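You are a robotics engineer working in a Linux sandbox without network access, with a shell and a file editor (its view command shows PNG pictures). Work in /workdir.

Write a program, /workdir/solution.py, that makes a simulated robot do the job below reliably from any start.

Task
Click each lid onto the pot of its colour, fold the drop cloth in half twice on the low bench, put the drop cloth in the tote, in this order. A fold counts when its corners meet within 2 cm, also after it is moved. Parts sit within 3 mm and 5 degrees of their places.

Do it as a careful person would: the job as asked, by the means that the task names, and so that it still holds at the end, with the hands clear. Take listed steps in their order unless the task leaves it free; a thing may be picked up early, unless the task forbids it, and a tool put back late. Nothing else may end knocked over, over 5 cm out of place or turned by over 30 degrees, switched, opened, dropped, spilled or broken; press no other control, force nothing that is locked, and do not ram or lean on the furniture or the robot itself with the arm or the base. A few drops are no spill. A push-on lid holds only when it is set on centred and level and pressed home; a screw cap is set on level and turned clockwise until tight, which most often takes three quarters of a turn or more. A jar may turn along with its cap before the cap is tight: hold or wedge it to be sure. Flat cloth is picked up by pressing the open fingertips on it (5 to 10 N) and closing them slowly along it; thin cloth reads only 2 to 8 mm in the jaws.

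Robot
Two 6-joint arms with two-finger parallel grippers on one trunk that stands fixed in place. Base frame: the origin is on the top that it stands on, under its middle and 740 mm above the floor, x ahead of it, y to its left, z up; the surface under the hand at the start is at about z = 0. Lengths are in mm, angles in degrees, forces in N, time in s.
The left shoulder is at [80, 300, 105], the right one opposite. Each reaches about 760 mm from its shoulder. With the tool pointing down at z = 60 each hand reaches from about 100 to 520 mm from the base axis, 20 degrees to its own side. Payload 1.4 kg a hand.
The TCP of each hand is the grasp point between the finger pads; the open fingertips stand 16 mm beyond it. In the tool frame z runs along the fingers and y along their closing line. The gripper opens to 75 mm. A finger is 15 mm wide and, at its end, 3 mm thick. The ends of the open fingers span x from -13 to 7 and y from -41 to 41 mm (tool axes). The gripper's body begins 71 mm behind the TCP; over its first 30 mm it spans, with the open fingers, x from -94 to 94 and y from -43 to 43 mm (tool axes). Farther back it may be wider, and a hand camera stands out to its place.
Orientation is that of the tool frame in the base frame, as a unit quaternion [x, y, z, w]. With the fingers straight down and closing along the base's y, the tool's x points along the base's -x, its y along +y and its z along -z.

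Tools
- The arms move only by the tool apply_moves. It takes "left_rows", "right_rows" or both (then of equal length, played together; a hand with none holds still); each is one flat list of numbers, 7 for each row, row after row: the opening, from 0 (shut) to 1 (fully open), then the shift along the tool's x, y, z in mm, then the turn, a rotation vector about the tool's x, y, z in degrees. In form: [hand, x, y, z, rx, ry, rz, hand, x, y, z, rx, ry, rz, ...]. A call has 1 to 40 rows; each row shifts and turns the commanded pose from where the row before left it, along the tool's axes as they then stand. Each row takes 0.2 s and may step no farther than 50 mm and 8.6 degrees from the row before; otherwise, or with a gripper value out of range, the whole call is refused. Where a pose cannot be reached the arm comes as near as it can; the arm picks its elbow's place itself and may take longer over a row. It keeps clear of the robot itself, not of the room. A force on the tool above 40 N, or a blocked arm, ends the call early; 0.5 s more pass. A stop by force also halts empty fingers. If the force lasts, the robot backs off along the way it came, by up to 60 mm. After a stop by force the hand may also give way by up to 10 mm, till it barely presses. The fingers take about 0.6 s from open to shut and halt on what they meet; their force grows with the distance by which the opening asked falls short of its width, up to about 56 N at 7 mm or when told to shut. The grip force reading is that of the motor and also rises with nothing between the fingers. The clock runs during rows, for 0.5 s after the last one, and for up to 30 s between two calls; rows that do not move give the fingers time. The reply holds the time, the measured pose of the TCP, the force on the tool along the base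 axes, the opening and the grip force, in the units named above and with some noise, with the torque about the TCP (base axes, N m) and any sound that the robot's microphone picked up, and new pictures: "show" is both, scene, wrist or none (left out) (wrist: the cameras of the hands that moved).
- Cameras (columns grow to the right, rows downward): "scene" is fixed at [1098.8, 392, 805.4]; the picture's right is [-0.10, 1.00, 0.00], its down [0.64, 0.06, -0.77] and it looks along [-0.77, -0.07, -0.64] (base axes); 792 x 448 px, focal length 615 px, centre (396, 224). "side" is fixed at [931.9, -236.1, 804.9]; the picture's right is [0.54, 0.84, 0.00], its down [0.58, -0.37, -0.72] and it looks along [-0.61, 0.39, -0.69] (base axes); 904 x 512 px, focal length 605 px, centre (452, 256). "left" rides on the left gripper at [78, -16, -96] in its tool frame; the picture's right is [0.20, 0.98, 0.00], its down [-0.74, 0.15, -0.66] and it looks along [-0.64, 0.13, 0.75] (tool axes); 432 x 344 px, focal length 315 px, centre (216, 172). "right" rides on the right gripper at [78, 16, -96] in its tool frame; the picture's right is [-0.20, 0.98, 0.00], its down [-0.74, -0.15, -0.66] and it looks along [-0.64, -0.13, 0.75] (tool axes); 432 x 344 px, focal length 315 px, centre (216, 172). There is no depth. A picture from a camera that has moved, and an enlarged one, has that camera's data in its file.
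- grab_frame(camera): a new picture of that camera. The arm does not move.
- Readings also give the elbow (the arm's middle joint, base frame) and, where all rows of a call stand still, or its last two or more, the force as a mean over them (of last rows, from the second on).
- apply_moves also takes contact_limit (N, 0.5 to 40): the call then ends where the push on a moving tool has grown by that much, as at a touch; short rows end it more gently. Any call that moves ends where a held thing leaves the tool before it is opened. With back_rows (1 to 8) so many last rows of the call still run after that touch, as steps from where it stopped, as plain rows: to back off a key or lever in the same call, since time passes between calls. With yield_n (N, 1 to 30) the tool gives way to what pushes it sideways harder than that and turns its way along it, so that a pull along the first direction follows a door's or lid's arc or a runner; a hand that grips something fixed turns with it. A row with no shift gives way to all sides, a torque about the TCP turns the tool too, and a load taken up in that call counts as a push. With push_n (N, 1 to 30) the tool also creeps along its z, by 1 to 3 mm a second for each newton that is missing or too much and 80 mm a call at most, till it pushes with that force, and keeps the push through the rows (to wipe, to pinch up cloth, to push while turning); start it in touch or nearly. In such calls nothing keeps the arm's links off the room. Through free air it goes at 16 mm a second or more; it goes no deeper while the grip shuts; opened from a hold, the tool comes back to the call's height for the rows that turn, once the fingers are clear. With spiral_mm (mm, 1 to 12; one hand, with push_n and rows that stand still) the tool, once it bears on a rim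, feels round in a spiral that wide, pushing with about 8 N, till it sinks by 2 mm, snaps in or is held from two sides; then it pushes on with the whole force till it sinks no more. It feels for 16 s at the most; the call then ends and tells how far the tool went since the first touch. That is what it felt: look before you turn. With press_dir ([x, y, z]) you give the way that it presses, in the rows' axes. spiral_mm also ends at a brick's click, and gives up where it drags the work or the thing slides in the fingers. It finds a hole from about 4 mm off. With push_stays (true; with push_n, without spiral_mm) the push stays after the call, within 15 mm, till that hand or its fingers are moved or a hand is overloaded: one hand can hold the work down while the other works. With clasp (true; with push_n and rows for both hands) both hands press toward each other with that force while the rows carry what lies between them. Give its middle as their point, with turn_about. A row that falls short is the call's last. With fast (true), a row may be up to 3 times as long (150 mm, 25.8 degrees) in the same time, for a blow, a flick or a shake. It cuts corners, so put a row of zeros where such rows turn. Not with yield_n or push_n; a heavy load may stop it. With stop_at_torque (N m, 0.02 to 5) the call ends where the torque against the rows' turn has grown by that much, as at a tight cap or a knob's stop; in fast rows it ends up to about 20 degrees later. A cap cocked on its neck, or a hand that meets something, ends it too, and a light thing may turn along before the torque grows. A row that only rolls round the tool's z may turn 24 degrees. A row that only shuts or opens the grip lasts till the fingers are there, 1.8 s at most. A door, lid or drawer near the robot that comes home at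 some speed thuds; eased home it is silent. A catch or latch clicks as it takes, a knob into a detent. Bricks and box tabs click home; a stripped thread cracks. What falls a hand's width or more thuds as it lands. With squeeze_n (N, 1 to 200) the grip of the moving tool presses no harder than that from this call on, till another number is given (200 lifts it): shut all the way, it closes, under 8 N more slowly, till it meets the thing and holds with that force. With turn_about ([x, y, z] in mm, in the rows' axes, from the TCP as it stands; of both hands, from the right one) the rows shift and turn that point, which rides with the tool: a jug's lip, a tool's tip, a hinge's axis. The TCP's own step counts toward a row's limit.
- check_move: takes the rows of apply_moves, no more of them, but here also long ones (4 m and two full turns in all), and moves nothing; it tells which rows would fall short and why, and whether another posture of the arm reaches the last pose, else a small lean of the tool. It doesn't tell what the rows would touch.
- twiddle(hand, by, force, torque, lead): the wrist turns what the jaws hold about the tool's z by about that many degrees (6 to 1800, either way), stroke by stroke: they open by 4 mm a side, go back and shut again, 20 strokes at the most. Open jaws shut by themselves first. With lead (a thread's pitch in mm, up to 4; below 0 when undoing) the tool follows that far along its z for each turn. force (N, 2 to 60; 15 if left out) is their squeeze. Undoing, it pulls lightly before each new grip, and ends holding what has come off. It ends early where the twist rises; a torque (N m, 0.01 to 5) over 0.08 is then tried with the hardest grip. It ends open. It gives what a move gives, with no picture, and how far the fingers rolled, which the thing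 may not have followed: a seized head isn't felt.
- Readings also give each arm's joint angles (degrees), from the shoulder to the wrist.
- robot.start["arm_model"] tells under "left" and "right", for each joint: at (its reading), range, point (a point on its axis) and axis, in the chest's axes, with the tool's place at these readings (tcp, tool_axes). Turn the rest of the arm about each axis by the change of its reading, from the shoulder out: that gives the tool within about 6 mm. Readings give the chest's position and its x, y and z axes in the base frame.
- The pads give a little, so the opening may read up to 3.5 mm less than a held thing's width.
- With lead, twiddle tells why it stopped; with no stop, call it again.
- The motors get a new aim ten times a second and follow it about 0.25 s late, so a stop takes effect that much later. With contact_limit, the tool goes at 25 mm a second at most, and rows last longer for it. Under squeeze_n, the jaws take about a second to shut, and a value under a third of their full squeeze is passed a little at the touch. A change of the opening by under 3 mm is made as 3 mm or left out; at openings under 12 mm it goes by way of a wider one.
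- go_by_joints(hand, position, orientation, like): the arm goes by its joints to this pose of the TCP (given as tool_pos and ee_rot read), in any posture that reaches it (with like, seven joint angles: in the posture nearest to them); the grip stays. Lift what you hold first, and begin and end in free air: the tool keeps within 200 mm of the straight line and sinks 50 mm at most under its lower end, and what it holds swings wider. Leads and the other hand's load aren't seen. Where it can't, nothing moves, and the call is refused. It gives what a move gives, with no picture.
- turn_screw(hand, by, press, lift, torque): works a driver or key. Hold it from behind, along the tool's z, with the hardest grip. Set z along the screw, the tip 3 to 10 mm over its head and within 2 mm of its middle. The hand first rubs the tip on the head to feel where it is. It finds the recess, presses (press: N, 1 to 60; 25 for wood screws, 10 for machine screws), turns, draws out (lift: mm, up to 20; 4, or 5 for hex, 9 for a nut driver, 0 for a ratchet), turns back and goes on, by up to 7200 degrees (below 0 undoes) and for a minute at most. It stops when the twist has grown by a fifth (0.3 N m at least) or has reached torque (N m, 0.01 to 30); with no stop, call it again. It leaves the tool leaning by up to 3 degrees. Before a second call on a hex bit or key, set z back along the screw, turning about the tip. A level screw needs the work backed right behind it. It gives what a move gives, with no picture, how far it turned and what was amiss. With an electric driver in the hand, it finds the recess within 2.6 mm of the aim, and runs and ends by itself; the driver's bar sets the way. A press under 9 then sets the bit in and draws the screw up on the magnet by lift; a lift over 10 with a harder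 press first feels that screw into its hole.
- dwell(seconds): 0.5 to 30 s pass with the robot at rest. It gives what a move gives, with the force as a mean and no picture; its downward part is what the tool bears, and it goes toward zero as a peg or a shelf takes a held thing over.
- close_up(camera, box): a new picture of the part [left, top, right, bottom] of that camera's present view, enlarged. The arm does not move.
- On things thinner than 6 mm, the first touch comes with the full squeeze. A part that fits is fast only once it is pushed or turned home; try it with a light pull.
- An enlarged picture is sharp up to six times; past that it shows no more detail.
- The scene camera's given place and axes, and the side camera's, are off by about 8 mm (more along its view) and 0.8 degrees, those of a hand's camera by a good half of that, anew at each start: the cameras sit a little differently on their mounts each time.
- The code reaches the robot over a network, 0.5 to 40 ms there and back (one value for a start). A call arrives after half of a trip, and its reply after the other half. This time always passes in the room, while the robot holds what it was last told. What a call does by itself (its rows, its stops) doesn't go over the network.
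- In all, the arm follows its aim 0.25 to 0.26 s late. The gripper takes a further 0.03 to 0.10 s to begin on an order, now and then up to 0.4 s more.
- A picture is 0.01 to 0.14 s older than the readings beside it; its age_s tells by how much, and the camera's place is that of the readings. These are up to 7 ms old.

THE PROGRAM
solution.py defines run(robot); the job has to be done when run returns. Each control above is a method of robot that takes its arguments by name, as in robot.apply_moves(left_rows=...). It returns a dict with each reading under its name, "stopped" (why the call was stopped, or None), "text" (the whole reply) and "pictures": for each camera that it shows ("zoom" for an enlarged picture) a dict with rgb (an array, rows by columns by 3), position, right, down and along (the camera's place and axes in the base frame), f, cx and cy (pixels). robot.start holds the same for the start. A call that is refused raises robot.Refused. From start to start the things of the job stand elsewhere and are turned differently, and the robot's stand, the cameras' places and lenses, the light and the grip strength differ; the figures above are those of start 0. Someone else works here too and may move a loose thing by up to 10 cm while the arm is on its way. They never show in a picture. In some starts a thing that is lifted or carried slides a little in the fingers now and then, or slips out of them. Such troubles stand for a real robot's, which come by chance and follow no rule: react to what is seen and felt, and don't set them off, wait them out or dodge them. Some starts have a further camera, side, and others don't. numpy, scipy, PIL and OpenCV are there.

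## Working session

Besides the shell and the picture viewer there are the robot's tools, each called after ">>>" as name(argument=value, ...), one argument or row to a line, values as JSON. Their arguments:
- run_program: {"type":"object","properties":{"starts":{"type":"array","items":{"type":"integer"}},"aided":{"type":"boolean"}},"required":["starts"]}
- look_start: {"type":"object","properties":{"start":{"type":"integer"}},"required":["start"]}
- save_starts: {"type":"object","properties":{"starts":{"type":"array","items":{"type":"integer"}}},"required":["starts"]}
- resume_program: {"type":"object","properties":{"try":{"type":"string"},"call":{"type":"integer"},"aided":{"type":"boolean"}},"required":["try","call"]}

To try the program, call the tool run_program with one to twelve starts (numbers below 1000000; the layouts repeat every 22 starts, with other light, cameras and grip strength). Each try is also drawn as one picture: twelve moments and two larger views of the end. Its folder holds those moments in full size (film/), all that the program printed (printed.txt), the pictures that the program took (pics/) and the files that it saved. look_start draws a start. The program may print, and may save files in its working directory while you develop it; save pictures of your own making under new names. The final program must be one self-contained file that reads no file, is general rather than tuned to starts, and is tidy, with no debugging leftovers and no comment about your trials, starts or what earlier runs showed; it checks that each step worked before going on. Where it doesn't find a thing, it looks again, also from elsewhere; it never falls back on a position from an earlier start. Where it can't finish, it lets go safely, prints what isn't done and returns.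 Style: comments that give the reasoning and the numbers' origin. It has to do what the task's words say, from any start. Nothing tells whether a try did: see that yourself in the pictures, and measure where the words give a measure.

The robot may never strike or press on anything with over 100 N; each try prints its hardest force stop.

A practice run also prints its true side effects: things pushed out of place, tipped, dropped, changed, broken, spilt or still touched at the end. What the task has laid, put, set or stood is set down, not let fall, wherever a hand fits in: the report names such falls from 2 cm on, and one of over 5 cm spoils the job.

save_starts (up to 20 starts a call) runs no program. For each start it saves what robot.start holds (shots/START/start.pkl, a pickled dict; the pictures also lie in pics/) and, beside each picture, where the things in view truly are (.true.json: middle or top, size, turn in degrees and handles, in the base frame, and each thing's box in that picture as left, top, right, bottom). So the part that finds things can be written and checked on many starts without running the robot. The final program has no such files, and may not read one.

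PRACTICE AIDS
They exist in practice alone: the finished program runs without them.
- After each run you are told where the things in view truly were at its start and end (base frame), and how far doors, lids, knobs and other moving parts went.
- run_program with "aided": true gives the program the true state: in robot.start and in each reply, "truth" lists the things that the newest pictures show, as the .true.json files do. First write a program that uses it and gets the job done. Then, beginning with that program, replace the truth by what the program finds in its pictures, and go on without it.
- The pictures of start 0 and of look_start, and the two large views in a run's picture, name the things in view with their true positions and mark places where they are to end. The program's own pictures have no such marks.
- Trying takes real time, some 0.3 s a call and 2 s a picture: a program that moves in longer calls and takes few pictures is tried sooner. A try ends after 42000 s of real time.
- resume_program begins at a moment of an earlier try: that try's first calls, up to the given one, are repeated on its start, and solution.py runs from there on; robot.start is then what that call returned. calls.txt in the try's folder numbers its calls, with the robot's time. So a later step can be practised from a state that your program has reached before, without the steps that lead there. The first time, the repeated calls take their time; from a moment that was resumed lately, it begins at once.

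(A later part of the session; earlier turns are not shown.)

View /workdir/view/a.png

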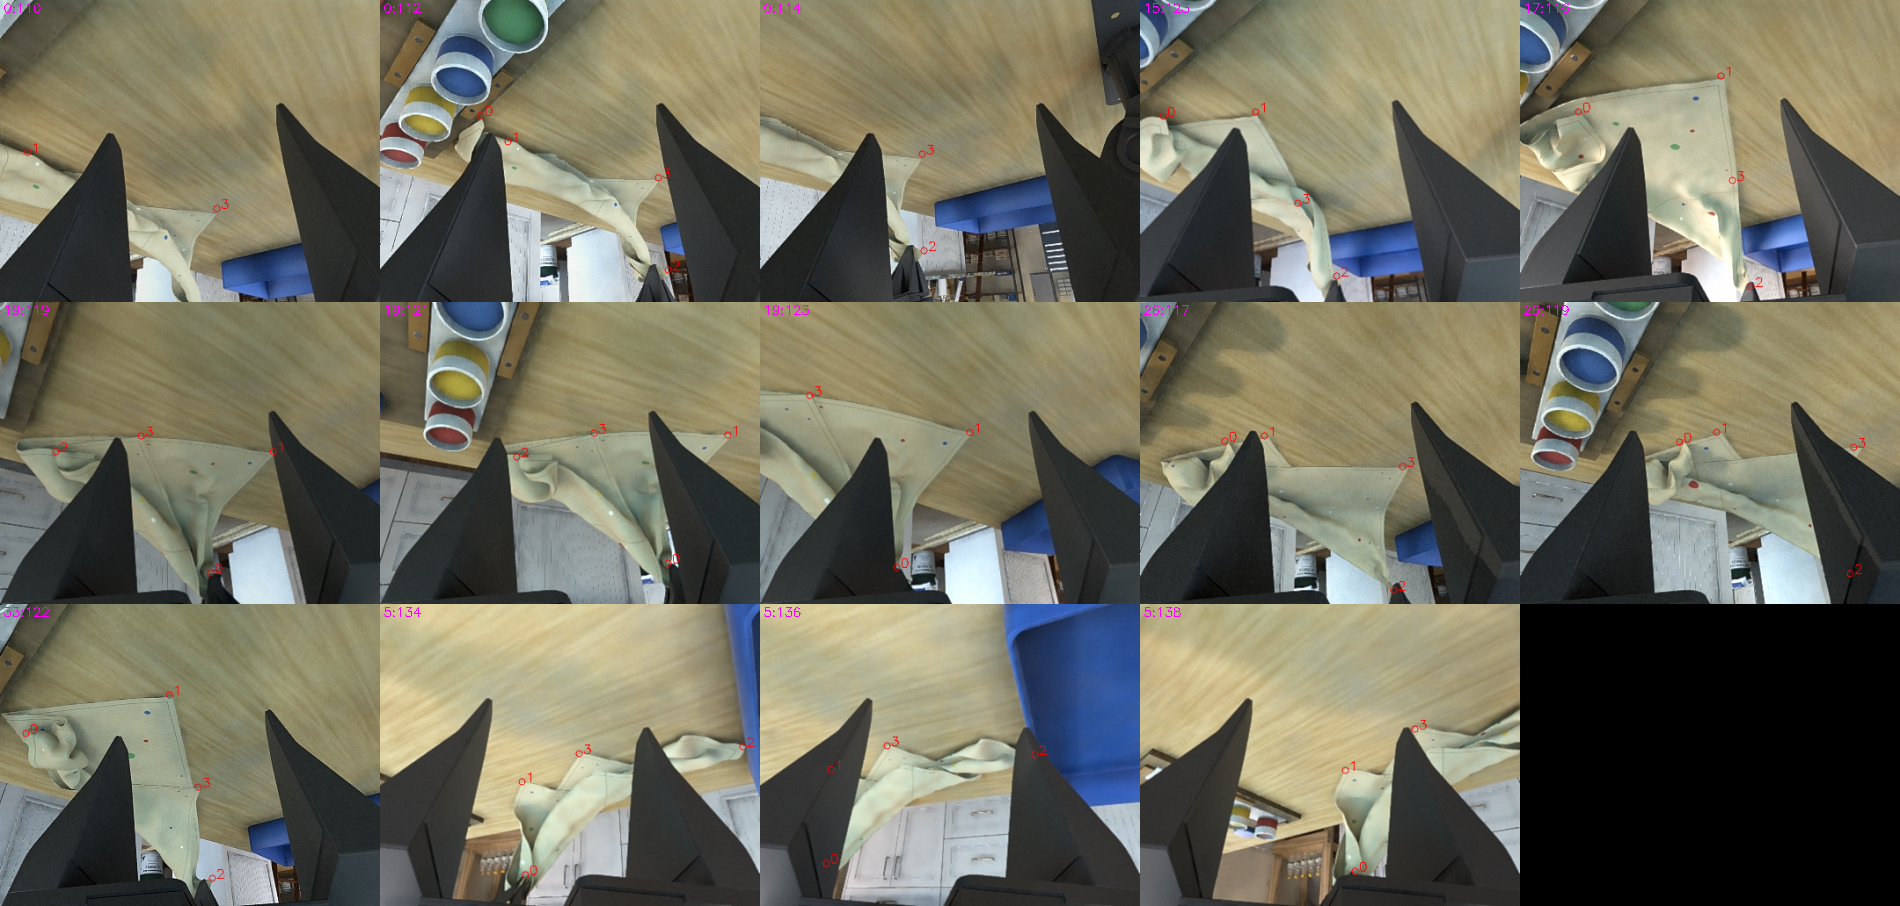

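```bash
cd /workdir; python3 - <<'EOF'
from sub import *
H='src/h_spread.py'
between(H,'class Hold:','class Frames:','''class Hold:
    """How a hand has pinched a corner, relative to the corner's bisector."""

    def __init__(self, arm, corner):
        self.neat = corner.flat
        self.inset = (arm.tip - corner.place) @ turn(2, corner.inward) * [1, 1, 0]
        self.yaw = wrap(yaw_of(arm.pose[1]) - corner.inward)
        self.roll = 0.0  # of the hand while it is aloft


''')
between(H,'    def pinch(self','    def let_go(self','''    def approach(self, arm, corner, inset, **options):
        """Brings the open fingers over a corner. Gives their attitude and the close view."""
        opening = 2 * inset + 17
        place = corner.place + inset * along(corner.inward)
        tool = self.plan_touch(arm, place, corner.inward, opening=opening, **options)
        self.among(self.drapes(35), lambda: self.travel(arm, arm.for_tip(place + 42 * UP, tool)))
        shot = self.hand_shot(arm)
        return tool, self.chart(shot, corner.place, 80, 0.75)

    def pinch(self, arm, corner, tool, inset):
        """Scoops a corner up: the fingertips stand on the bench to both sides of it."""
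        note('pinch', arm.name, corner, 'yaw', yaw_of(tool) / DEG, 'lean', np.arccos(-tool[2, 2]) / DEG)
        self.set_jaws({arm: 2 * inset + 17})
        self.squeeze_on(arm, corner.place + inset * along(corner.inward), tool)
        arm.hold = Hold(arm, corner)
        if arm.opening < 0.6:  # empty jaws read 0, a single layer about 1.5 mm
            self.let_go([arm])
            raise Trouble("the fingers missed the cloth")

    def take_end(self, arm, end, **options):
        tool, chart = self.approach(arm, end, 20, **options)
        seen = self.find_end(chart, end.place, end.inward, 30)
        if not seen:
            raise Trouble("the cloth is not where it was")
        self.pinch(arm, seen if seen.flat or not end.flat else end, tool, 20)

    def take_corner(self, arm, places, inward=0.0, within=180, fits=None, inset=20, **options):
        """Looks at these places in turn, and pinches the first corner that lies flat and fits.
        From afar a square outline is enough; the stitches are looked for from close by."""
        options, tried = options or ANY_WAY, []
        self.set_jaws({arm: JAW})
        for place in places:
            shot = self.look_at(arm, place, heading(place - arm.base), self.drapes(70), 300)
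            corners = self.chart(shot, place, 180).corners(place, 160, inward, within * DEG) if shot else []
            note('corners', arm.name, place, corners)
            for corner in corners:
                if (corner.square and (not fits or fits(corner)) and self.reaches(arm, corner, **options)
                        and all(norm(corner.place - other) > 25 for other in tried)):
                    tried.append(corner.place)
                    tool, chart = self.approach(arm, corner, inset, **options)
                    close = chart.corners(corner.place, 30, corner.inward, 32 * DEG)
                    note('close', close)
                    if close and close[0].square and (close[0].flat or corner.flat):
                        close[0].hems = np.maximum(close[0].hems, corner.hems)
                        self.pinch(arm, close[0], tool, inset)
                        return close[0]
        return None

''')
sub(H,'''DIAGONAL = np.hypot(LONG, SHORT)
''','''DIAGONAL = np.hypot(LONG, SHORT)
ANY_WAY = {"spread": 45, "both_ways": True}  # how a hand may face where that doesn't matter
''')
sub(H,'''        self.set_jaws({arm: 45 for arm in arms})
        for arm in arms:
            arm.hold = None
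''','''        self.set_jaws({arm: 45 for arm in arms})
        for arm in arms:
            arm.hold, arm.dropped = None, arm.tip
''')
sub('src/a_core.py','''        self.hold = None  # how it holds the cloth
''','''        self.hold = None  # how it holds the cloth
        self.dropped = self.base  # where it last let go of the cloth
''')
sub(H,'''        shots += [self.look_at(self.near, centre, radial + off * DEG, [Layer(100)], 460)
                  for off in (-60, 60)]
        return cloth_places([self.chart(shot, centre, 340, 2.5) for shot in shots])
''','''        shots += [self.look_at(self.near, centre, radial + off * DEG, [Layer(100)], 460)
                  for off in (-60, 60)]
        return cloth_places([self.chart(shot, centre, 340, 2.5) for shot in shots if shot])
''')
between(H,'            cost = ((norm(places - end.place) < 70)','    def find_end(self','''            # The end that it last held has led nowhere.
            cost = ((norm(places - end.place) < 70).sum() / 40
                    - norm(end.place - places.mean(0)) / 20 + shortfall(self.room(place), 40, 15)
                    + shortfall(norm(end.place - arm.dropped), 130, 0) / 3
                    + self.strain_at_bench(arm, place, end.inward, opening=60, **ANY_WAY)[0][0] / 4)
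            options.append((cost, end))
        ends = []
        for cost, end in sorted(options, key=lambda option: option[0]):
            if cost < np.inf and all(norm(end.place - other.place) > 110 for other in ends):
                ends.append(end)
        if not ends:
            raise Trouble("the cloth lies out of reach")
        if not self.take_corner(arm, [end.place for end in ends[:4]]):
            self.take_end(arm, ends[0], **ANY_WAY)

    def reaches(self, arm, corner, **options):
        place = corner.place + 20 * along(corner.inward)
        return self.strain_at_bench(arm, place, corner.inward, opening=57, **options)[0][0] < np.inf

''')
sub(H,'''            if ahead < 110 and self.reaches(taker, end):
                self.pinch(taker, end, spread=45)''','''            if ahead < 110 and self.reaches(taker, end, spread=45):
                self.take_end(taker, end, spread=45)''')
sub(H,'''            end = self.find_end(self.chart(shot, place, 190), place, frame.yaw, 150)
''','''            end = shot and self.find_end(self.chart(shot, place, 190), place, frame.yaw, 150)
''')
s=open(H).read();s=s[:s.index('    def stretch(self')]+'''    def stretch(self, up, least):
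        """Takes the hands apart in the air till the cloth holds them back, and shakes it out.
        Gives their distance."""
        far, near = self.far, self.near
        # Midway between the arms, and far enough ahead for both to be at ease.
        frame = Frames(np.array([350.0, near.side * (250 - least) / 3, 0]), 0.0, near.side)
        wishes = {far: tool_axes(heading(frame(0) - far.base) + far.hold.roll)}
        self.carry({far: [far.tip + 45 * UP, frame(0, 0, up)],
                    near: [near.tip + 45 * UP, frame(0, least, up)]}, wishes, speed=200, rest=1)
        span = norm(near.tip - far.tip)
        while span < DIAGONAL:
            self.carry({near: [near.tip + frame(0, 24) - frame(0)]}, speed=90, rest=1)
            gain, span = norm(near.tip - far.tip) - span, norm(near.tip - far.tip)
            if gain < 13:
                break
        self.carry({near: [near.tip + frame(0, -50) - frame(0)]})
        self.shake()
        return span

    def shake(self):
        """Swings the cloth to and fro near its own pace of about once a second. That throws
        off a flap that hangs over the held edge."""
        beats, aims = np.array([1, 0, -1, 0] * 3 + [0] * 4), {}
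        for arm in self.arms:
            stroke = np.r_[np.linalg.solve(arm.jacobian(arm.q, arm.tip)[:, :3], [110, 0, 0]), 0, 0, 0]
            shares = np.linspace(0, 1, 6)
            most = [(shares * self.is_free(arm, arm.q + way * np.outer(shares, stroke))).max() for way in (1, -1)]
            aims[arm] = arm.aim + np.outer(beats * np.where(beats > 0, *most), stroke)
            note('shake', arm.name, most)
        self.send(aims, fast=True)

    def plan_flap(self, taker, holds):
        """The origin is where the flap's corner comes to lie."""
        def lying(f):
            return sum(shortfall(self.room(f(*at)), wanted, least) for at, wanted, least in (
                ((-40, 0), 70, 25), ((0, 0), 90, 45), ((100, -80), 40, -10), ((40, 200), 40, -50),
                ((130, 0.3 * holds[taker][0]), 45, 10))) / 8

        def holding(f):
            return sum(self.strain_aloft(arm, f(ahead, across, up + rise))
                       for arm, (across, up) in holds.items() for ahead, rise in FLAP_WAY
                       ) + shortfall(-norm(f(0) - at_height(taker.base, 0)), -460, -580) / 12

        def taking(f):
            return sum(self.strain_at_bench(taker, f(*at), f.yaw + f.side * 10 * DEG)[0]
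                       for at in ((-30, 0), (40, 30), (40, -50))) / 3

        return cheapest(self.frames(np.arange(-40, 41, 10)), lying, holding, taking)

    def take_flap(self, taker, span):
        """Between two distant places the cloth hangs in flaps, which lie down flat when dragged.
        One hand lets go and takes the corner that a short edge joins to the far hand."""
        far, near = self.far, self.near
        # Under the diagonal that corner hangs 187 mm across and 272 mm down; under a long
        # edge it hangs nearly there too, if that edge is tilted.
        opposite = np.arcsin(min(1, (LONG - 25) / span)) if taker is near else 55 * DEG
        tilt = np.clip(opposite - 55 * DEG, 0, 25 * DEG)
        swing = 90 * DEG - opposite + tilt
        holds = {far: SHORT * np.array([-np.sin(swing), np.cos(swing)])}
        holds[near] = holds[far] + (span - 25) * np.array([np.cos(tilt), np.sin(tilt)])
        frame = self.plan_flap(taker, holds)
        for (ahead, rise), speed in zip(FLAP_WAY, (200, 130)):
            self.carry({arm: [frame(ahead, across, up + rise)] for arm, (across, up) in holds.items()},
                       speed=speed, rest=3)
            keep(self, self.fixed_shots()[-1], 'flaps%d' % ahead)
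        rests = [frame(130, share * holds[taker][0]) for share in (0.9, 0.7, 0.5, 0.3)]
        rest = next((place for place in rests if self.room(place) > 50), rests[-1])
        self.carry({taker: [at_height(rest, taker.tip[2] - 20), rest + 50 * UP]})
        self.let_go([taker])
        least, most = (SHORT - 130, SHORT + 15) if taker is near else (SHORT, DIAGONAL)
        if not self.take_corner(taker, [frame(10), frame(50, -70), frame(0, 90)], frame.yaw, 72,
                                lambda c: least < norm(c.place - self.other(taker).tip) < most):
            raise Trouble("no corner of the cloth lies flat")
        return min(norm(far.tip - near.tip), 420)

    def take_short_edge(self):
        """From the cloth as it lies to its hanging by a short edge. Gives that edge's span."""
        self.take_any_end()
        see(self, 'end')
        length = self.take_tail()
        see(self, 'tail %d' % length)
        span = self.stretch(420, np.clip(length - 110, 230, 450))
        see(self, 'diag %d' % span)
        if not self.far.hold.neat:
            span = self.stretch(430, self.take_flap(self.far, span))
            see(self, 'long %d' % span)
        self.take_flap(self.near, span)
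        # The cloth now turns over, which would wind it round the far hand's fingertips.
        self.far.hold.roll = -100 * DEG * self.near.side
        span = self.stretch(540, 260)
        see(self, 'short %d' % span)
        return span
'''
s=s.replace('''ANY_WAY = {''','''# Cloth lies down flat where the hands go ahead as far as they sink: (ahead, up) from the place
# where they would just let a flap touch the bench.
FLAP_WAY = ((-55, 45), (145, -150))
ANY_WAY = {''')
open(H,'w').write(s)
F='src/f_hands.py'
sub(F,'''        highs = tool_axes(heading(tips - arm.base), 70 * DEG + 0 * tips[:, 2])
''','''        highs = tool_axes(heading(tips - arm.base), 70 * DEG + 0 * tips[:, 2])
        highs = highs @ turn(2, -arm.hold.roll if arm.hold else 0.0)
''')
sub(F,'''            raise Trouble(f"the {arm.name} hand's camera cannot get at the cloth")
''','''            return None
''')
sub(F,'''        """A picture of a place from about that far, as steep as can be, facing about this way."""''','''        """A picture of a place from about that far, as steep as can be, facing about this way;
        None if the camera cannot get there."""''')
sub(F,'''        if not self.follow(paths, speed, rest):
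            raise Trouble(f"the cloth was not carried through: {self.reply['stopped']}")''','''        if not self.follow(paths, speed, rest):
            raise Trouble(f"the cloth was not carried through: {self.stop}")''')
B='src/b_motion.py'
sub(B,'''            if self.reply["stopped"] or "out of reach" in self.reply["text"]:
''','''            if self.reply["stopped"] or "out of reach" in self.reply["text"]:
                self.stop = self.reply["stopped"] or "out of reach"
''')
sub(B,'''        self.sounds = ""

''','''        self.sounds = ""
        self.stop = None  # why the robot last stopped on its way

''')
sub(B,'''arm was stopped: {self.reply['stopped']}")''','''arm was stopped: {self.stop}")''')
I='src/i_fold.py'
between(I,'        self.set_jaws({arm: JAW for arm in self.arms})','    def find_lower_corners','''        for arm, across in ((self.far, 0), (self.near, SHORT)):
            places = [frame(0, across), frame(50, across + 0.1 * (SHORT - 2 * across))]
            if not self.take_corner(arm, places, self.inward(arm, frame), 32,
                                    lambda c: norm(c.place - places[0]) < 130, 17, spread=30):
                raise Trouble("the cloth's lower edge does not lie flat")

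''')
EOF
grep -n "stopped" src/*.py | cut -c1-170; cat build.py; grep -n "would meet" -r runs/039*/notes.txt | head -3
```

```text
src/b_motion.py:46:        self.stop = None  # why the robot last stopped on its way
src/b_motion.py:97:        """Takes each arm's aims, one a row. False if the robot stopped on the way."""
src/b_motion.py:117:            if self.reply["stopped"] or "out of reach" in self.reply["text"]:
src/b_motion.py:118:                self.stop = self.reply["stopped"] or "out of reach"
src/b_motion.py:265:        raise Trouble(f"the {arm.name} arm was stopped: {self.stop}")
import sys,glob,re
src=''.join(open(f).read() for f in sorted(glob.glob('/workdir/src/[a-y]_*.py')))
open('/workdir/dev/lib.py','w').write(src+'\ndef note(*a): print(*a)\ndef keep(*a): pass\n')
if len(sys.argv)>1:
    open('/workdir/solution.py','w').write(src+'\n\n'+open('/workdir/dev/devtools.py').read()+'\n\n'+open(sys.argv[1]).read())
else:
    src+=open(glob.glob('/workdir/src/z_*.py')[0]).read()
    open('/workdir/solution.py','w').write(re.sub(r'(?m)^ *(note|keep)\(.*\n','',src))
runs/039_start15/notes.txt:103:219:    ! 351.20 None ['right hand out of reach, approached as far as the arm can: row 4 (row 4: the arm would meet the other arm; short by 17.0 mm and 3.0 degrees)']
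runs/039_start15/notes.txt:107:223:    ! 352.90 None ['right hand out of reach, approached as far as the arm can: row 1 (row 1: the arm would meet the other arm; short by 4.0 mm and 1.0 degrees)']
```

```bash
cd /workdir; cat src/d_survey.py; sed -n 1,140p src/c_sight.py
```

```text
# ----------------------------------------------------------------------------
# The survey: finding pots, lids and tote, and calibrating on them
# ----------------------------------------------------------------------------

# Where things may stand: the part of the low bench that an arm can reach.
BENCH_X, BENCH_Y = np.arange(60, 760, 6.0), np.arange(-900, 1000, 6.0)
FINGER_END = np.array([4.7, 1.7, 15.5])  # a finger's outermost point; y from its pad


class Clutter:
    """Stands for whatever has not been found yet; a crumpled cloth is the highest."""

    @staticmethod
    def distance(points):
        return points[..., 2] - 100


class Fingers:
    """The hand as a body in its own picture: it rides on the joints with the camera."""

    def __init__(self, shot):
        self.shot = shot

    @property
    def place(self):
        return self.shot.tcp

    @property
    def axes(self):
        return self.shot.tool

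    @property
    def twists(self):
        twists = {unknown: twist.copy() for unknown, twist in self.shot.twists.items()}
        twists[self.shot.arm.errors][:, 12:18] = 0  # the mount moves the camera alone
        return twists


def sight_fingers(shots):
    """Finds the fingertips, which tie the camera to the hand. Over several pictures only
    the black fingers stay dark."""
    shot = shots[0]
    bright = np.percentile([s.rgb.max(2) for s in shots], 70, axis=0).astype(np.float32)
    points, pixels = [], []
    for side in (-1, 1):
        end = FINGER_END * [1, side, 1] + [0, side * shot.opening / 2, 0]
        root = end - [6, -3 * side, 25]
        guess, behind = shot.pixel(shot.tcp + np.array([end, root]) @ shot.tool.T)
        corner = np.round(guess).astype(int) - 35
        window = cv2.resize(bright[corner[1]:corner[1] + 80, corner[0]:corner[0] + 70], None,
                            fx=4, fy=4)
        dark = window < np.percentile(window, [8, 70]).mean()
        labels = cv2.connectedComponents(dark.astype(np.uint8))[1]
        if dark[-1].any():
            finger = labels == np.bincount(labels[-1][dark[-1]]).argmax()
            inside = (np.argwhere(finger)[:, ::-1] + 0.5) / 4 - 0.5 + corner
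            ahead = inside @ unit(guess - behind)
            points.append(end)
            pixels.append(inside[ahead > ahead.max() - 3].mean(0))
    return [Sighting.of_points(shot, Fingers(shot), np.array(points), np.array(pixels), 0.6)
            ] if points else []


def densest(shots, colours, size):
    """The place on the bench round which the pictures show most of all these colours."""
    x, y = grid(BENCH_X, BENCH_Y)
    places = np.c_[x, y, 0 * x + 30]
    total = 0
    for shot in shots:
        maps = [cv2.GaussianBlur(shot.sample(shot.scores[c], places).reshape(len(BENCH_X), -1) ** 2,
                                 (0, 0), size / 6, borderType=cv2.BORDER_CONSTANT) for c in colours]
        total = total + np.prod(maps, 0) ** (1 / len(colours))
    return at_height(places[total.argmax()], 0)


def square_round(centre, half, step, z):
    x, y = grid(*[np.arange(-half, half + 1, step)] * 2)
    return at_height(centre + np.c_[x, y, x], z)


def quality(sightings):
    """The share of a body's visible outline that lies on an edge of its colour."""
    fitting = visible = 0
    for sighting in sightings:
        tolerance = max(1.2, 1.0 / sighting.shot.mm_per_pixel(sighting.body.place))
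        fitting += (np.abs(sighting.misfit()[0]) * sighting.noise < tolerance).sum()
        visible += sighting.visible
    return fitting / max(visible, 20)


def trace(shots, body, known, reach):
    """Fits one body to these pictures, ever more narrowly. Gives the last sightings."""
    for reach in np.geomspace(reach, 1.5, 4):
        seen = [s for s in (match_outline(shot, body, known, reach) for shot in shots) if s]
        adjust([s for s in seen if s.share > 0.3], [body.pose], 2)
    return seen


def seek(shots, colour, kind, places, known):
    """The likeliest pot or lid of this colour at one of these places, and how sure it is."""
    fit, views = 0.0, 0.0
    for shot in shots:
        taken = shot.hidden.copy()
        for body in known:
            if body.colour == colour:
                parts = body.outline((shot.place - body.place) @ body.axes)
                rim = body.place + np.vstack([part[0] for part in parts]) @ body.axes.T
                pixels = np.clip(shot.pixel(rim), -9000, 9000).astype(np.int32)
                cv2.fillConvexPoly(taken, cv2.convexHull(pixels), 1)
        middles = places + 0.7 * kind.HEIGHT * UP
        free = shot.shows(middles) & (shot.sample(taken, middles) == 0)
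        fit, views = fit + free * pattern_fit(shot, colour, kind, places), views + free
    fit /= np.maximum(views, max(1, len(shots) / 3))
    best = None, 0.0
    for _ in range(3):
        place, peak = places[fit.argmax()], fit.max()
        if peak < 0.25:
            break
        body = kind(colour, place, kind.GIVE)
        sure = quality(trace(shots, body, known, 8))
        best = max(best, (body, sure * min(1, peak + 0.45)), key=lambda pair: pair[1])
        fit[norm(places - place) < 30] = 0
    return best


def seek_tote(shot, around):
    places = square_round(around, 150, 10, 0)
    yaws = np.arange(-90, 90, 6) * DEG
    fits = np.array([pattern_fit(shot, "blue", Tote, places, yaw) for yaw in yaws])
    yaw, place = np.unravel_index(fits.argmax(), fits.shape)
    tote = Tote("blue", places[place], Tote.GIVE, yaws[yaw])
    sightings = lock_on(shot, [tote], [tote.pose], 22)
    share = sightings[0].share if sightings else 0
    return tote, share * min(1, fits.max() + 0.3)


class Surveyor(Mover):
    def __init__(self, robot):
        super().__init__(robot)
        pictures = robot.start["pictures"]
        self.cameras = {name: Unknown(np.repeat([7, 12, 0.6 * DEG], [2, 1, 3]))
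                        for name in ("scene", "side") if name in pictures}
        self.wide = {name: FixedShot(pictures[name], errors, ())
                     for name, errors in self.cameras.items()}
        self.mounts = {arm: HandShot(pictures[arm.name], arm, self.other(arm)) for arm in self.arms}
        self.pots, self.lids, self.capped, self.tote = {}, {}, {}, None
        self.board, self.lid_side = None, np.zeros(3)  # about its middle; from pots to lids
        self.sightings = []

    @property
    def bodies(self):
        return [*self.pots.values(), *self.lids.values(), *self.capped.values(),
                *([self.tote] if self.tote else [])]

    # -- taking pictures ------------------------------------------------------

    def fixed_shots(self, points=None):
        """A picture from each fixed camera, enlarged to these points if any are given."""
        shots = []
        for name, wide in self.wide.items():
            if points is None:
                picture = self.robot.grab_frame(camera=name)["pictures"][name]
            else:
                wide.update()
                pixels = wide.pixel(points)
                low, high = np.maximum(pixels.min(0), 0), np.minimum(pixels.max(0), wide.size)
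                if np.any(high - low < 20):
                    continue
                box = [int(v) for v in (*low, *high)]
                picture = self.robot.close_up(camera=name, box=box)["pictures"]["zoom"]
            shots.append(FixedShot(picture, wide.errors, self.arms))
        return shots

    def hand_shot(self, arm):
        """A row at rest lets the arm settle, and gives picture and readings together."""
        self.take(self.robot.apply_moves(**{arm.name + "_rows": [arm.grip] + [0.0] * 6},
                                         show="wrist"))
        return HandShot(self.reply["pictures"][arm.name], arm, self.other(arm))

    def blocked(self, arm, q, points):
        """The share of the fixed cameras' lines of sight to the points that the arm cuts."""
        centres, radii = arm.bulk(q)
        centres, radii = centres[..., radii > 12, None, :], radii[radii > 12, None]
        cut = []
        for wide in self.wide.values():
            rays = unit(points - wide.place)
            miss = norm(np.cross(centres - wide.place, rays))
            cut.append((miss < radii + 20).any(-2).mean(-1))
        return np.mean(cut, 0)

    def park(self, points, arms=None):
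        """Draws the arms in, out of the fixed cameras' way to these points."""
        for arm in arms or self.arms:
            yaws, postures = grid(np.arange(0, 121, 15) * arm.side, np.arange(3))
            q = np.c_[yaws, np.array([[-32, 12, -10], [-12, -8, -10], [15, -20, -10]])[postures],
                      0 * yaws, 0 * yaws] * DEG
            q = np.vstack([arm.q, q[self.is_free(arm, q)]])
            cost = self.blocked(arm, q, points) + 0.012 * norm(q - arm.q)
            cost += (arm.forward(q)[0][:, 2] < 135) | (q[:, 0] * arm.side < -5 * DEG)
            for k in np.argsort(cost)[:6]:
                if k == 0:
                    break
                path = self.route(arm, q[k])
                if path is not None and self.follow({arm: path}, 260):
                    break

    # -- calibration ----------------------------------------------------------

    def refit(self, rounds=3):
        unknowns = {u: None for s in self.sightings for u in (*s.shot.twists, *s.body.twists)}
        if unknowns:
            adjust(self.sightings, list(unknowns), rounds)

    def align(self, shot, reach, others=()):
        """Lays a new picture on the known things, from up to so many mm off. Gives the
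        sightings that fit, and leaves the shot's own pose there."""
        own = shot.play if isinstance(shot, HandShot) else shot.errors
        give, before = own.give, own.value.copy()
        if isinstance(shot, HandShot):
            own.give = np.full(6, max(reach / 25, 0.3) * DEG)
        if reach > 14:
            scale = min(shot.mm_per_pixel(body.place) for body in self.bodies)
            adjust(rough_shift(shot, self.bodies, min(reach / scale, 75)), [own])
        found = lock_on(shot, self.bodies, [own], min(reach, 14), others)
        own.give = give
        found = [s for s in found if s.share > 0.5]
        if sum(len(s.points) for s in found) < 25:
            own.value[:] = before
            shot.update()
            return []
        return found

    def discover(self, shots, around, span=260):
        """Adds the missing pots and lids that these pictures show."""
        for colour in [colour for colour in HUES if colour not in self.capped]:
            kinds = {kind: known for kind, known in ((Pot, self.pots), (Lid, self.lids))
                     if colour not in known}
            while kinds:
                body, sure = max((seek(shots, colour, kind, square_round(around, span, 5, z),
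                                       self.bodies) for kind in kinds for z in kind.LEVELS),
                                 key=lambda pair: pair[1] - 0.002 * abs(pair[0].place[2] - BOARD_TOP)
                                 if pair[0] else 0)
                if sure < 0.6:
                    break
                kinds.pop(type(body))[colour] = body

    def add_shot(self, shot, reach, around):
        found = self.align(shot, reach) if self.bodies else []
        if found or not self.pots:
            self.discover([shot], around)
            found = [s for s in match_all(shot, self.bodies, 3) if s.share > 0.5]
        self.sightings += found
        self.refit()
        return bool(found)

    def viewpoints(self, arm, targets, count):
        """Postures, as unlike each other as can be, whose camera looks at a target from
        free air. The fingers leave the picture's upper third free."""
        random = np.random.default_rng(len(self.sightings))
        q = random.uniform([-110, -25, -55, -60, -40, -100], [110, 70, 45, -6, 40, 100],
                           (30000, 6)) * DEG
        place, tool = arm.forward(q)
        shot = self.mounts[arm]
        eye = place + tool @ shot.mount[0]
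        sight = tool @ (shot.ray(shot.size * [0.5, 0.24]) @ shot.tool)
        chosen = []
        for target in targets:
            way = target - eye
            good = ((unit(way) * sight).sum(1) > np.cos(9 * DEG)) & (place[:, 2] < 300)
            good = np.flatnonzero(good & (way[:, 2] < -0.35 * norm(way)))
            good = good[np.argsort(norm(way[good]))][:250]
            good = good[self.is_free(arm, q[good], 30)]
            if len(good):
                chosen.append(q[good])
        result = [chosen[0][0]] if chosen else []
        for k in range(1, count if chosen else 0):
            options = chosen[k % len(chosen)]
            apart = norm((options[:, None] - np.array(result)) * [1, 2, 2, 2, 1.5, 0.8]).min(1)
            result.append(options[apart.argmax()])
        return result

    def calibrate(self, arm, board):
        targets = [board + 20 * UP] + ([self.tote.place + 30 * UP] if self.tote else [])
        targets.sort(key=lambda target: norm(target - arm.base))
        targets = [target for target in targets if norm(target - arm.base) < 1200]
        views = self.viewpoints(arm, targets, 10)
        shots = []
        while views:
            # The nearest target first, while the errors are still large; then the shortest way.
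            q = views.pop(int(np.argmin([norm(v - arm.q) for v in views])) if shots else 0)
            path = self.route(arm, q)
            if path is None or not self.follow({arm: path}, 260):
                continue
            shot = self.hand_shot(arm)
            if self.add_shot(shot, 70 if len(shots) < 2 else 35, board):
                shots.append(shot)
        if len(shots) < 4:
            raise Trouble(f"the {arm.name} hand's camera finds too little to calibrate on")
        self.sightings += sight_fingers(shots)
        arm.blur = 2.0

    def rematch(self, shots):
        """Matches the pictures anew, now that they fit together."""
        self.sightings = [s for s in self.sightings
                          if isinstance(s.body, Fingers) or s.shot not in shots]
        for shot in shots:
            self.sightings += [s for s in match_all(shot, self.bodies, 3) if s.share > 0.5]
        self.refit()

    def find_lids(self, shots):
        """One picture cannot tell a lid's height, so they are sought again in all together."""
        self.sightings = [s for s in self.sightings if s.body not in self.lids.values()]
        self.lids = {}
        near = sorted(shots, key=lambda shot: shot.mm_per_pixel(self.board))
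        self.discover([shot for shot in near if shot.shows(self.board, -150)][:10], self.board, 320)
        self.rematch(shots)
        for lid in self.lids.values():
            lid.settle()
        self.rematch(shots)
        self.things = self.bodies

    def survey(self):
        self.things = [Clutter]
        x, y = grid(np.arange(200, 651, 75), np.arange(-600, 851, 75))
        self.park(np.c_[x, y, 0 * x])
        shots = self.fixed_shots()
        board = densest(shots, ("red", "yellow", "green"), 110)
        tote = densest(shots, ("blue",), 90)
        self.park(np.vstack([square_round(board, 160, 40, 20), square_round(tote, 150, 100, 30)]))

        shots = self.fixed_shots(box_corners(board + 30 * UP, [260, 220, 30]))
        for shot in sorted(shots, key=lambda s: s.mm_per_pixel(board) / s.axes[2, 2] ** 2):
            self.add_shot(shot, 45, board)
        if self.pots:
            board = at_height(np.mean([body.place for body in self.bodies], 0), 0)
        self.board = board
        shots = self.fixed_shots(box_corners(tote + 30 * UP, [280, 260, 30]))
        found, sure = max((seek_tote(shot, tote) for shot in shots), key=lambda pair: pair[1],
                          default=(None, 0))
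        if sure > 0.5:
            self.tote = found
            for shot in shots:
                for reach in (20, 10, 4):
                    seen = match_all(shot, [found], reach)
                    adjust(self.sightings + seen, [found.pose, *self.cameras.values()], 2)
                self.sightings += seen

        for arm in sorted(self.arms, key=lambda arm: norm(arm.base - board)):
            self.calibrate(arm, board)
            self.park(square_round(board, 160, 40, 20), [arm])
        self.find_lids(list({s.shot: None for s in self.sightings}))
        if self.pots and self.lids:
            self.lid_side = unit(np.median([lid.place for lid in self.lids.values()], 0)
                                 - np.mean([pot.place for pot in self.pots.values()], 0))

    @property
    def board_pose(self):
        """The board's middle and yaw. The pots stand in a row along it, 36 mm off its middle,
        and the lids lie on the other side."""
        places = at_height([pot.place for pot in self.pots.values()] or [self.board], 0)
        if len(places) < len(HUES):
            return self.board, 0.0
        row = np.linalg.svd(places - places.mean(0))[2][0]
        across = np.cross(UP, row)
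        return places.mean(0) + 36 * np.sign(across @ self.lid_side) * across, heading(row)

    def look_again(self, arm):
        """Finds pots and loose lids anew, with the fixed cameras and from four sides with
        this arm's. What the older pictures told of the cameras and arms is kept."""
        self.things = [Clutter]
        self.park(square_round(self.board, 200, 40, 20))
        shots = self.fixed_shots(box_corners(self.board + 30 * UP, [320, 280, 30]))
        for q in self.viewpoints(arm, [self.board], 4):
            path = self.route(arm, q)
            if path is not None and self.follow({arm: path}, 260):
                shots.append(self.hand_shot(arm))
        self.pots = {}  # the old ones stay in the old pictures; the board may have shifted since
        for colour, lid in self.capped.items():
            self.capped[colour] = Lid(colour, lid.place, [20, 20, 1, DEG, DEG, 1e-4])
            trace(shots, self.capped[colour], [], 12)
        self.find_lids(shots)


# ----------------------------------------------------------------------------
# Seeing the coloured things: outlines are matched in pictures, and one least
# squares fit settles the things' places and the errors of cameras and arms.
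# ----------------------------------------------------------------------------

# Hue, its spread and the least saturation. Yellow is narrow: bare wood lies next to it.
HUES = {"red": (358, 22, 0.40), "yellow": (52, 11, 0.55),
        "green": (135, 40, 0.28), "blue": (220, 22, 0.42)}
RING = along(np.linspace(0, 2 * np.pi, 48, endpoint=False))


def colour_scores(rgb):
    hsv = cv2.cvtColor(cv2.GaussianBlur(rgb.astype(np.float32) / 255, (0, 0), 0.7),
                       cv2.COLOR_RGB2HSV)
    lit = np.clip(hsv[..., 2] / 0.08 - 1, 0, 1)
    return {name: (np.clip(2 - 1.3 * np.abs((hsv[..., 0] - hue + 180) % 360 - 180) / spread, 0, 1)
                   * np.clip((hsv[..., 1] - saturation) / 0.25 + 0.5, 0, 1) * lit)
            for name, (hue, spread, saturation) in HUES.items()}


def colour_tints(rgb):
    """How far each pixel leans to each colour, above what bare wood shows. Unlike the
    scores, this still steps at an outline under glare or in deep shade."""
    r, g, b = np.moveaxis(cv2.GaussianBlur(rgb.astype(np.float32), (0, 0), 0.7), 2, 0)
    total = r + g + b + 50
    return {"red": np.maximum((r - g - 0.5 * np.maximum(g - b, 0)) / total, -0.03),
            "yellow": np.maximum((np.minimum(r, g) - b) / total, 0.07),
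            "green": np.maximum((g - np.maximum(r, b)) / total, -0.01),
            "blue": np.maximum((b - np.maximum(r, g)) / total, 0.0)}


def shifts(directions):
    """Twists (speed at the origin, turn; one a column) of shifts along these rows."""
    return np.vstack([directions.T, 0 * directions.T])


def turns(axes, points):
    """Twists of turns about axes through points."""
    return np.vstack([np.cross(points, axes).T, axes.T])


class Shot(View):
    """A view that knows where the arms hide things."""

    def __init__(self, picture):
        super().__init__(picture)
        self.hidden = np.zeros(self.rgb.shape[:2], np.uint8)

    @cached_property
    def scores(self):
        return colour_scores(self.rgb)

    @cached_property
    def tints(self):
        return {colour: tint + 0.04 * self.scores[colour]
                for colour, tint in colour_tints(self.rgb).items()}

    def hide(self, centres, radii, parts):
        depth = (centres - self.place) @ self.axes[2]
        rim = RING[::4] @ self.axes
        for part in parts:
            part = part[depth[part] > 15]
            if len(part):
                pixels = self.pixel(centres[part, None] + radii[part, None, None] * rim)
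                pixels = np.clip(pixels, -9000, 9000).reshape(-1, 2).astype(np.int32)
                cv2.fillConvexPoly(self.hidden, cv2.convexHull(pixels), 1)

    def sees(self, points):
        return self.shows(points) & (self.sample(self.hidden, points) == 0)


class FixedShot(Shot):
    def __init__(self, picture, errors, arms):
        super().__init__(picture)
        self.errors = errors
        self.update()
        for arm in arms:
            centres, radii = arm.bulk(arm.q)
            self.hide(centres, radii + 12, ARM_PARTS)

    def update(self):
        (place, axes), error = self.told, self.errors.value
        self.place = place + error[:3] @ axes
        self.axes = axes @ from_rotvec(error[3:] @ axes).T
        self.twists = {self.errors: np.hstack([shifts(axes), turns(axes, self.place)])}


class HandShot(Shot):
    # What the joints are off in one picture, beyond the arm's error model.
    PLAY = np.array([0.15, 0.06, 0.06, 0.08, 0.08, 0.08]) * DEG

    def __init__(self, picture, arm, other):
        super().__init__(picture)
        self.arm, self.reading, self.slack = arm, arm.reading.copy(), arm.slack
        self.opening = arm.opening
        self.play = Unknown(self.PLAY)
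        place, tool = arm.forward(arm.reading)
        self.mount = (self.told[0] + arm.drift - place) @ tool, self.told[1] @ tool
        self.update()
        centres, radii = arm.bulk(arm.q, arm.opening)
        self.hide(centres, radii + arm.blur, ARM_PARTS[-2:])
        centres, radii = other.bulk(other.q)
        self.hide(centres, radii + 12, ARM_PARTS)

    def update(self):
        errors = self.arm.errors
        self.q = self.arm.true_angles(self.reading) - [self.slack, 0, 0, 0, 0, 0] + self.play.value
        points, axes, self.tool = self.arm.chain(self.q)
        self.tcp = points[6]
        self.place = self.tcp + self.tool @ (self.mount[0] + errors.value[12:15])
        self.axes = self.mount[1] @ (self.tool @ from_rotvec(errors.value[15:18])).T
        joints = turns(axes, points[:6])
        self.twists = {self.play: joints, errors: np.hstack(
            [joints - shifts(self.arm.lever.T), joints * (self.reading - USUAL_POSTURE),
             shifts(self.tool.T), turns(self.tool.T, self.place), shifts(np.eye(3))])}


class Body:
    """A thing of one colour. Its pose is the middle of its foot and a rotation vector."""

    def __init__(self, colour, place, give, yaw=0.0):
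        self.colour, self.yaw = colour, yaw
        self.pose = Unknown(give, np.r_[place, 0, 0, 0])

    @property
    def place(self):
        return self.pose.value[:3]

    @property
    def axes(self):
        return from_rotvec(self.pose.value[3:]) @ turn(2, self.yaw)

    @property
    def twists(self):
        return {self.pose: np.hstack([shifts(np.eye(3)), turns(np.eye(3), self.place)])}

    def hides(self, points, eye):
        """Whether the thing, taken as an upright cylinder, is in the way to the eye."""
```

```bash
cd /workdir; python3 - <<'EOF'
from sub import *
H='src/h_spread.py'
sub(H,'''        self.set_jaws({arm: 2 * inset + 17})
''','')
sub(H,'''        self.among(self.drapes(35), lambda: self.travel(arm, arm.for_tip(place + 42 * UP, tool)))
        shot = self.hand_shot(arm)
        return tool, self.chart(shot, corner.place, 80, 0.75)''','''        self.set_jaws({arm: opening}, 2)
        self.among(self.drapes(35), lambda: self.travel(arm, arm.for_tip(place + 42 * UP, tool)))
        return tool, self.chart(self.hand_shot(arm), corner.place, 80, 0.75)''')
sub(H,'''        self.set_jaws({arm: JAW})
        for place in places:
''','''        for place in places:
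            self.set_jaws({arm: JAW})
''')
sub('build.py',"(note|keep)","(note|keep|see)")
sub('build.py',"def keep(*a): pass\\n","def keep(*a): pass\\ndef see(*a): pass\\n")
sub('exp/util.py',"def see(m,text):\n","def see(m,text):\n    if not m.robot.truth: return note('##',text,'t=%.0f'%m.reply['clock'])\n")
EOF
sh mk.sh <<'EOF'
def main(robot):
    m=Folder(robot);m.survey();save(m);far,near=m.far,m.near
    for k in range(3):
        try:
            m.put_down()
            span=m.take_short_edge();save(m,'short')
            f=m.plan_fold(SHORT,LONG,[(near,0,0,45),(far,LONG/2,0,135)]);m.f=f
            m.take_lower_edge(f,span-10);see(m,'edge');save(m,'edge')
            break
        except Trouble as t: note('TROUBLE',t);see(m,'trouble')
EOF
python3 -m pyflakes solution.py 2>/dev/null | head; python3 -c "import ast;ast.parse(open('solution.py').read())"; cat dev/pl.py dev/pl2.py
```

```text
# planners on saved states
import sys,pickle,glob,time,numpy as np
import lib
np.set_printoptions(precision=0,suppress=True,linewidth=170)
def state(pat,kind,name='state'):
    class U(pickle.Unpickler):
        def persistent_load(s,n): return None if n=='robot' else getattr(lib,n)
    d=U(open(glob.glob('/workdir/runs/%s/%s.pkl'%(pat,name))[0],'rb')).load()
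    m=kind.__new__(kind);m.__dict__.update(d);m.__dict__.setdefault('lid_side',np.array([0,-1.,0]));m.things=m.bodies
    return m
if __name__=='__main__':
  for st in (1,5,11,15,16,18,31):
    m=state('035_start%d'%st,lib.Spreader);print(st,m.board_pose[0],m.middle,m.near.name);t=time.time()
    for f in (lambda:m.plan_tail(m.near,m.far,530),lambda:m.plan_tail(m.far,m.near,560),m.plan_flaps):
        try: f()
        except lib.Trouble as e: print(e)
    print(time.time()-t)
from pl import *
from lib import *
for st in (0,1,5,15,17,19,26,33):
    m=state('038_start%d'%st,lib.Folder);print('==',st,m.board_pose[0],m.tote.place,m.near.name);t=time.time()
    far,near=m.far,m.near
    def flap(taker,span,back):
        opposite = np.arcsin(min(1, (LONG - 25) / span)) if back else 55 * DEG
        tilt = np.clip(opposite - 55 * DEG, 0, 25 * DEG)
        swing = 90 * DEG - opposite + tilt
        holds = {far: SHORT * np.array([-np.sin(swing), np.cos(swing)])}
        holds[near] = holds[far] + (span - 15) * np.array([np.cos(tilt), np.sin(tilt)])
        rest = (185, 0.3 * holds[taker][0] + 45 * back)
        return m.plan_flap(taker, holds, rest, back)
    for f in (lambda:flap(far,540,False),lambda:flap(near,450,True)):
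        try: f()
        except lib.Trouble as e: print(e)
    print(time.time()-t)
Traceback (most recent call last):
  File "<stdin>", line 15, in <module>
  File "/workdir/sub.py", line 3, in sub
    s=open(path).read(); assert old in s,(path,old); open(path,'w').write(s.replace(old,new,count))
      ~~~~^^^^^^
FileNotFoundError: [Errno 2] No such file or directory: '/workdir/src/build.py'
```

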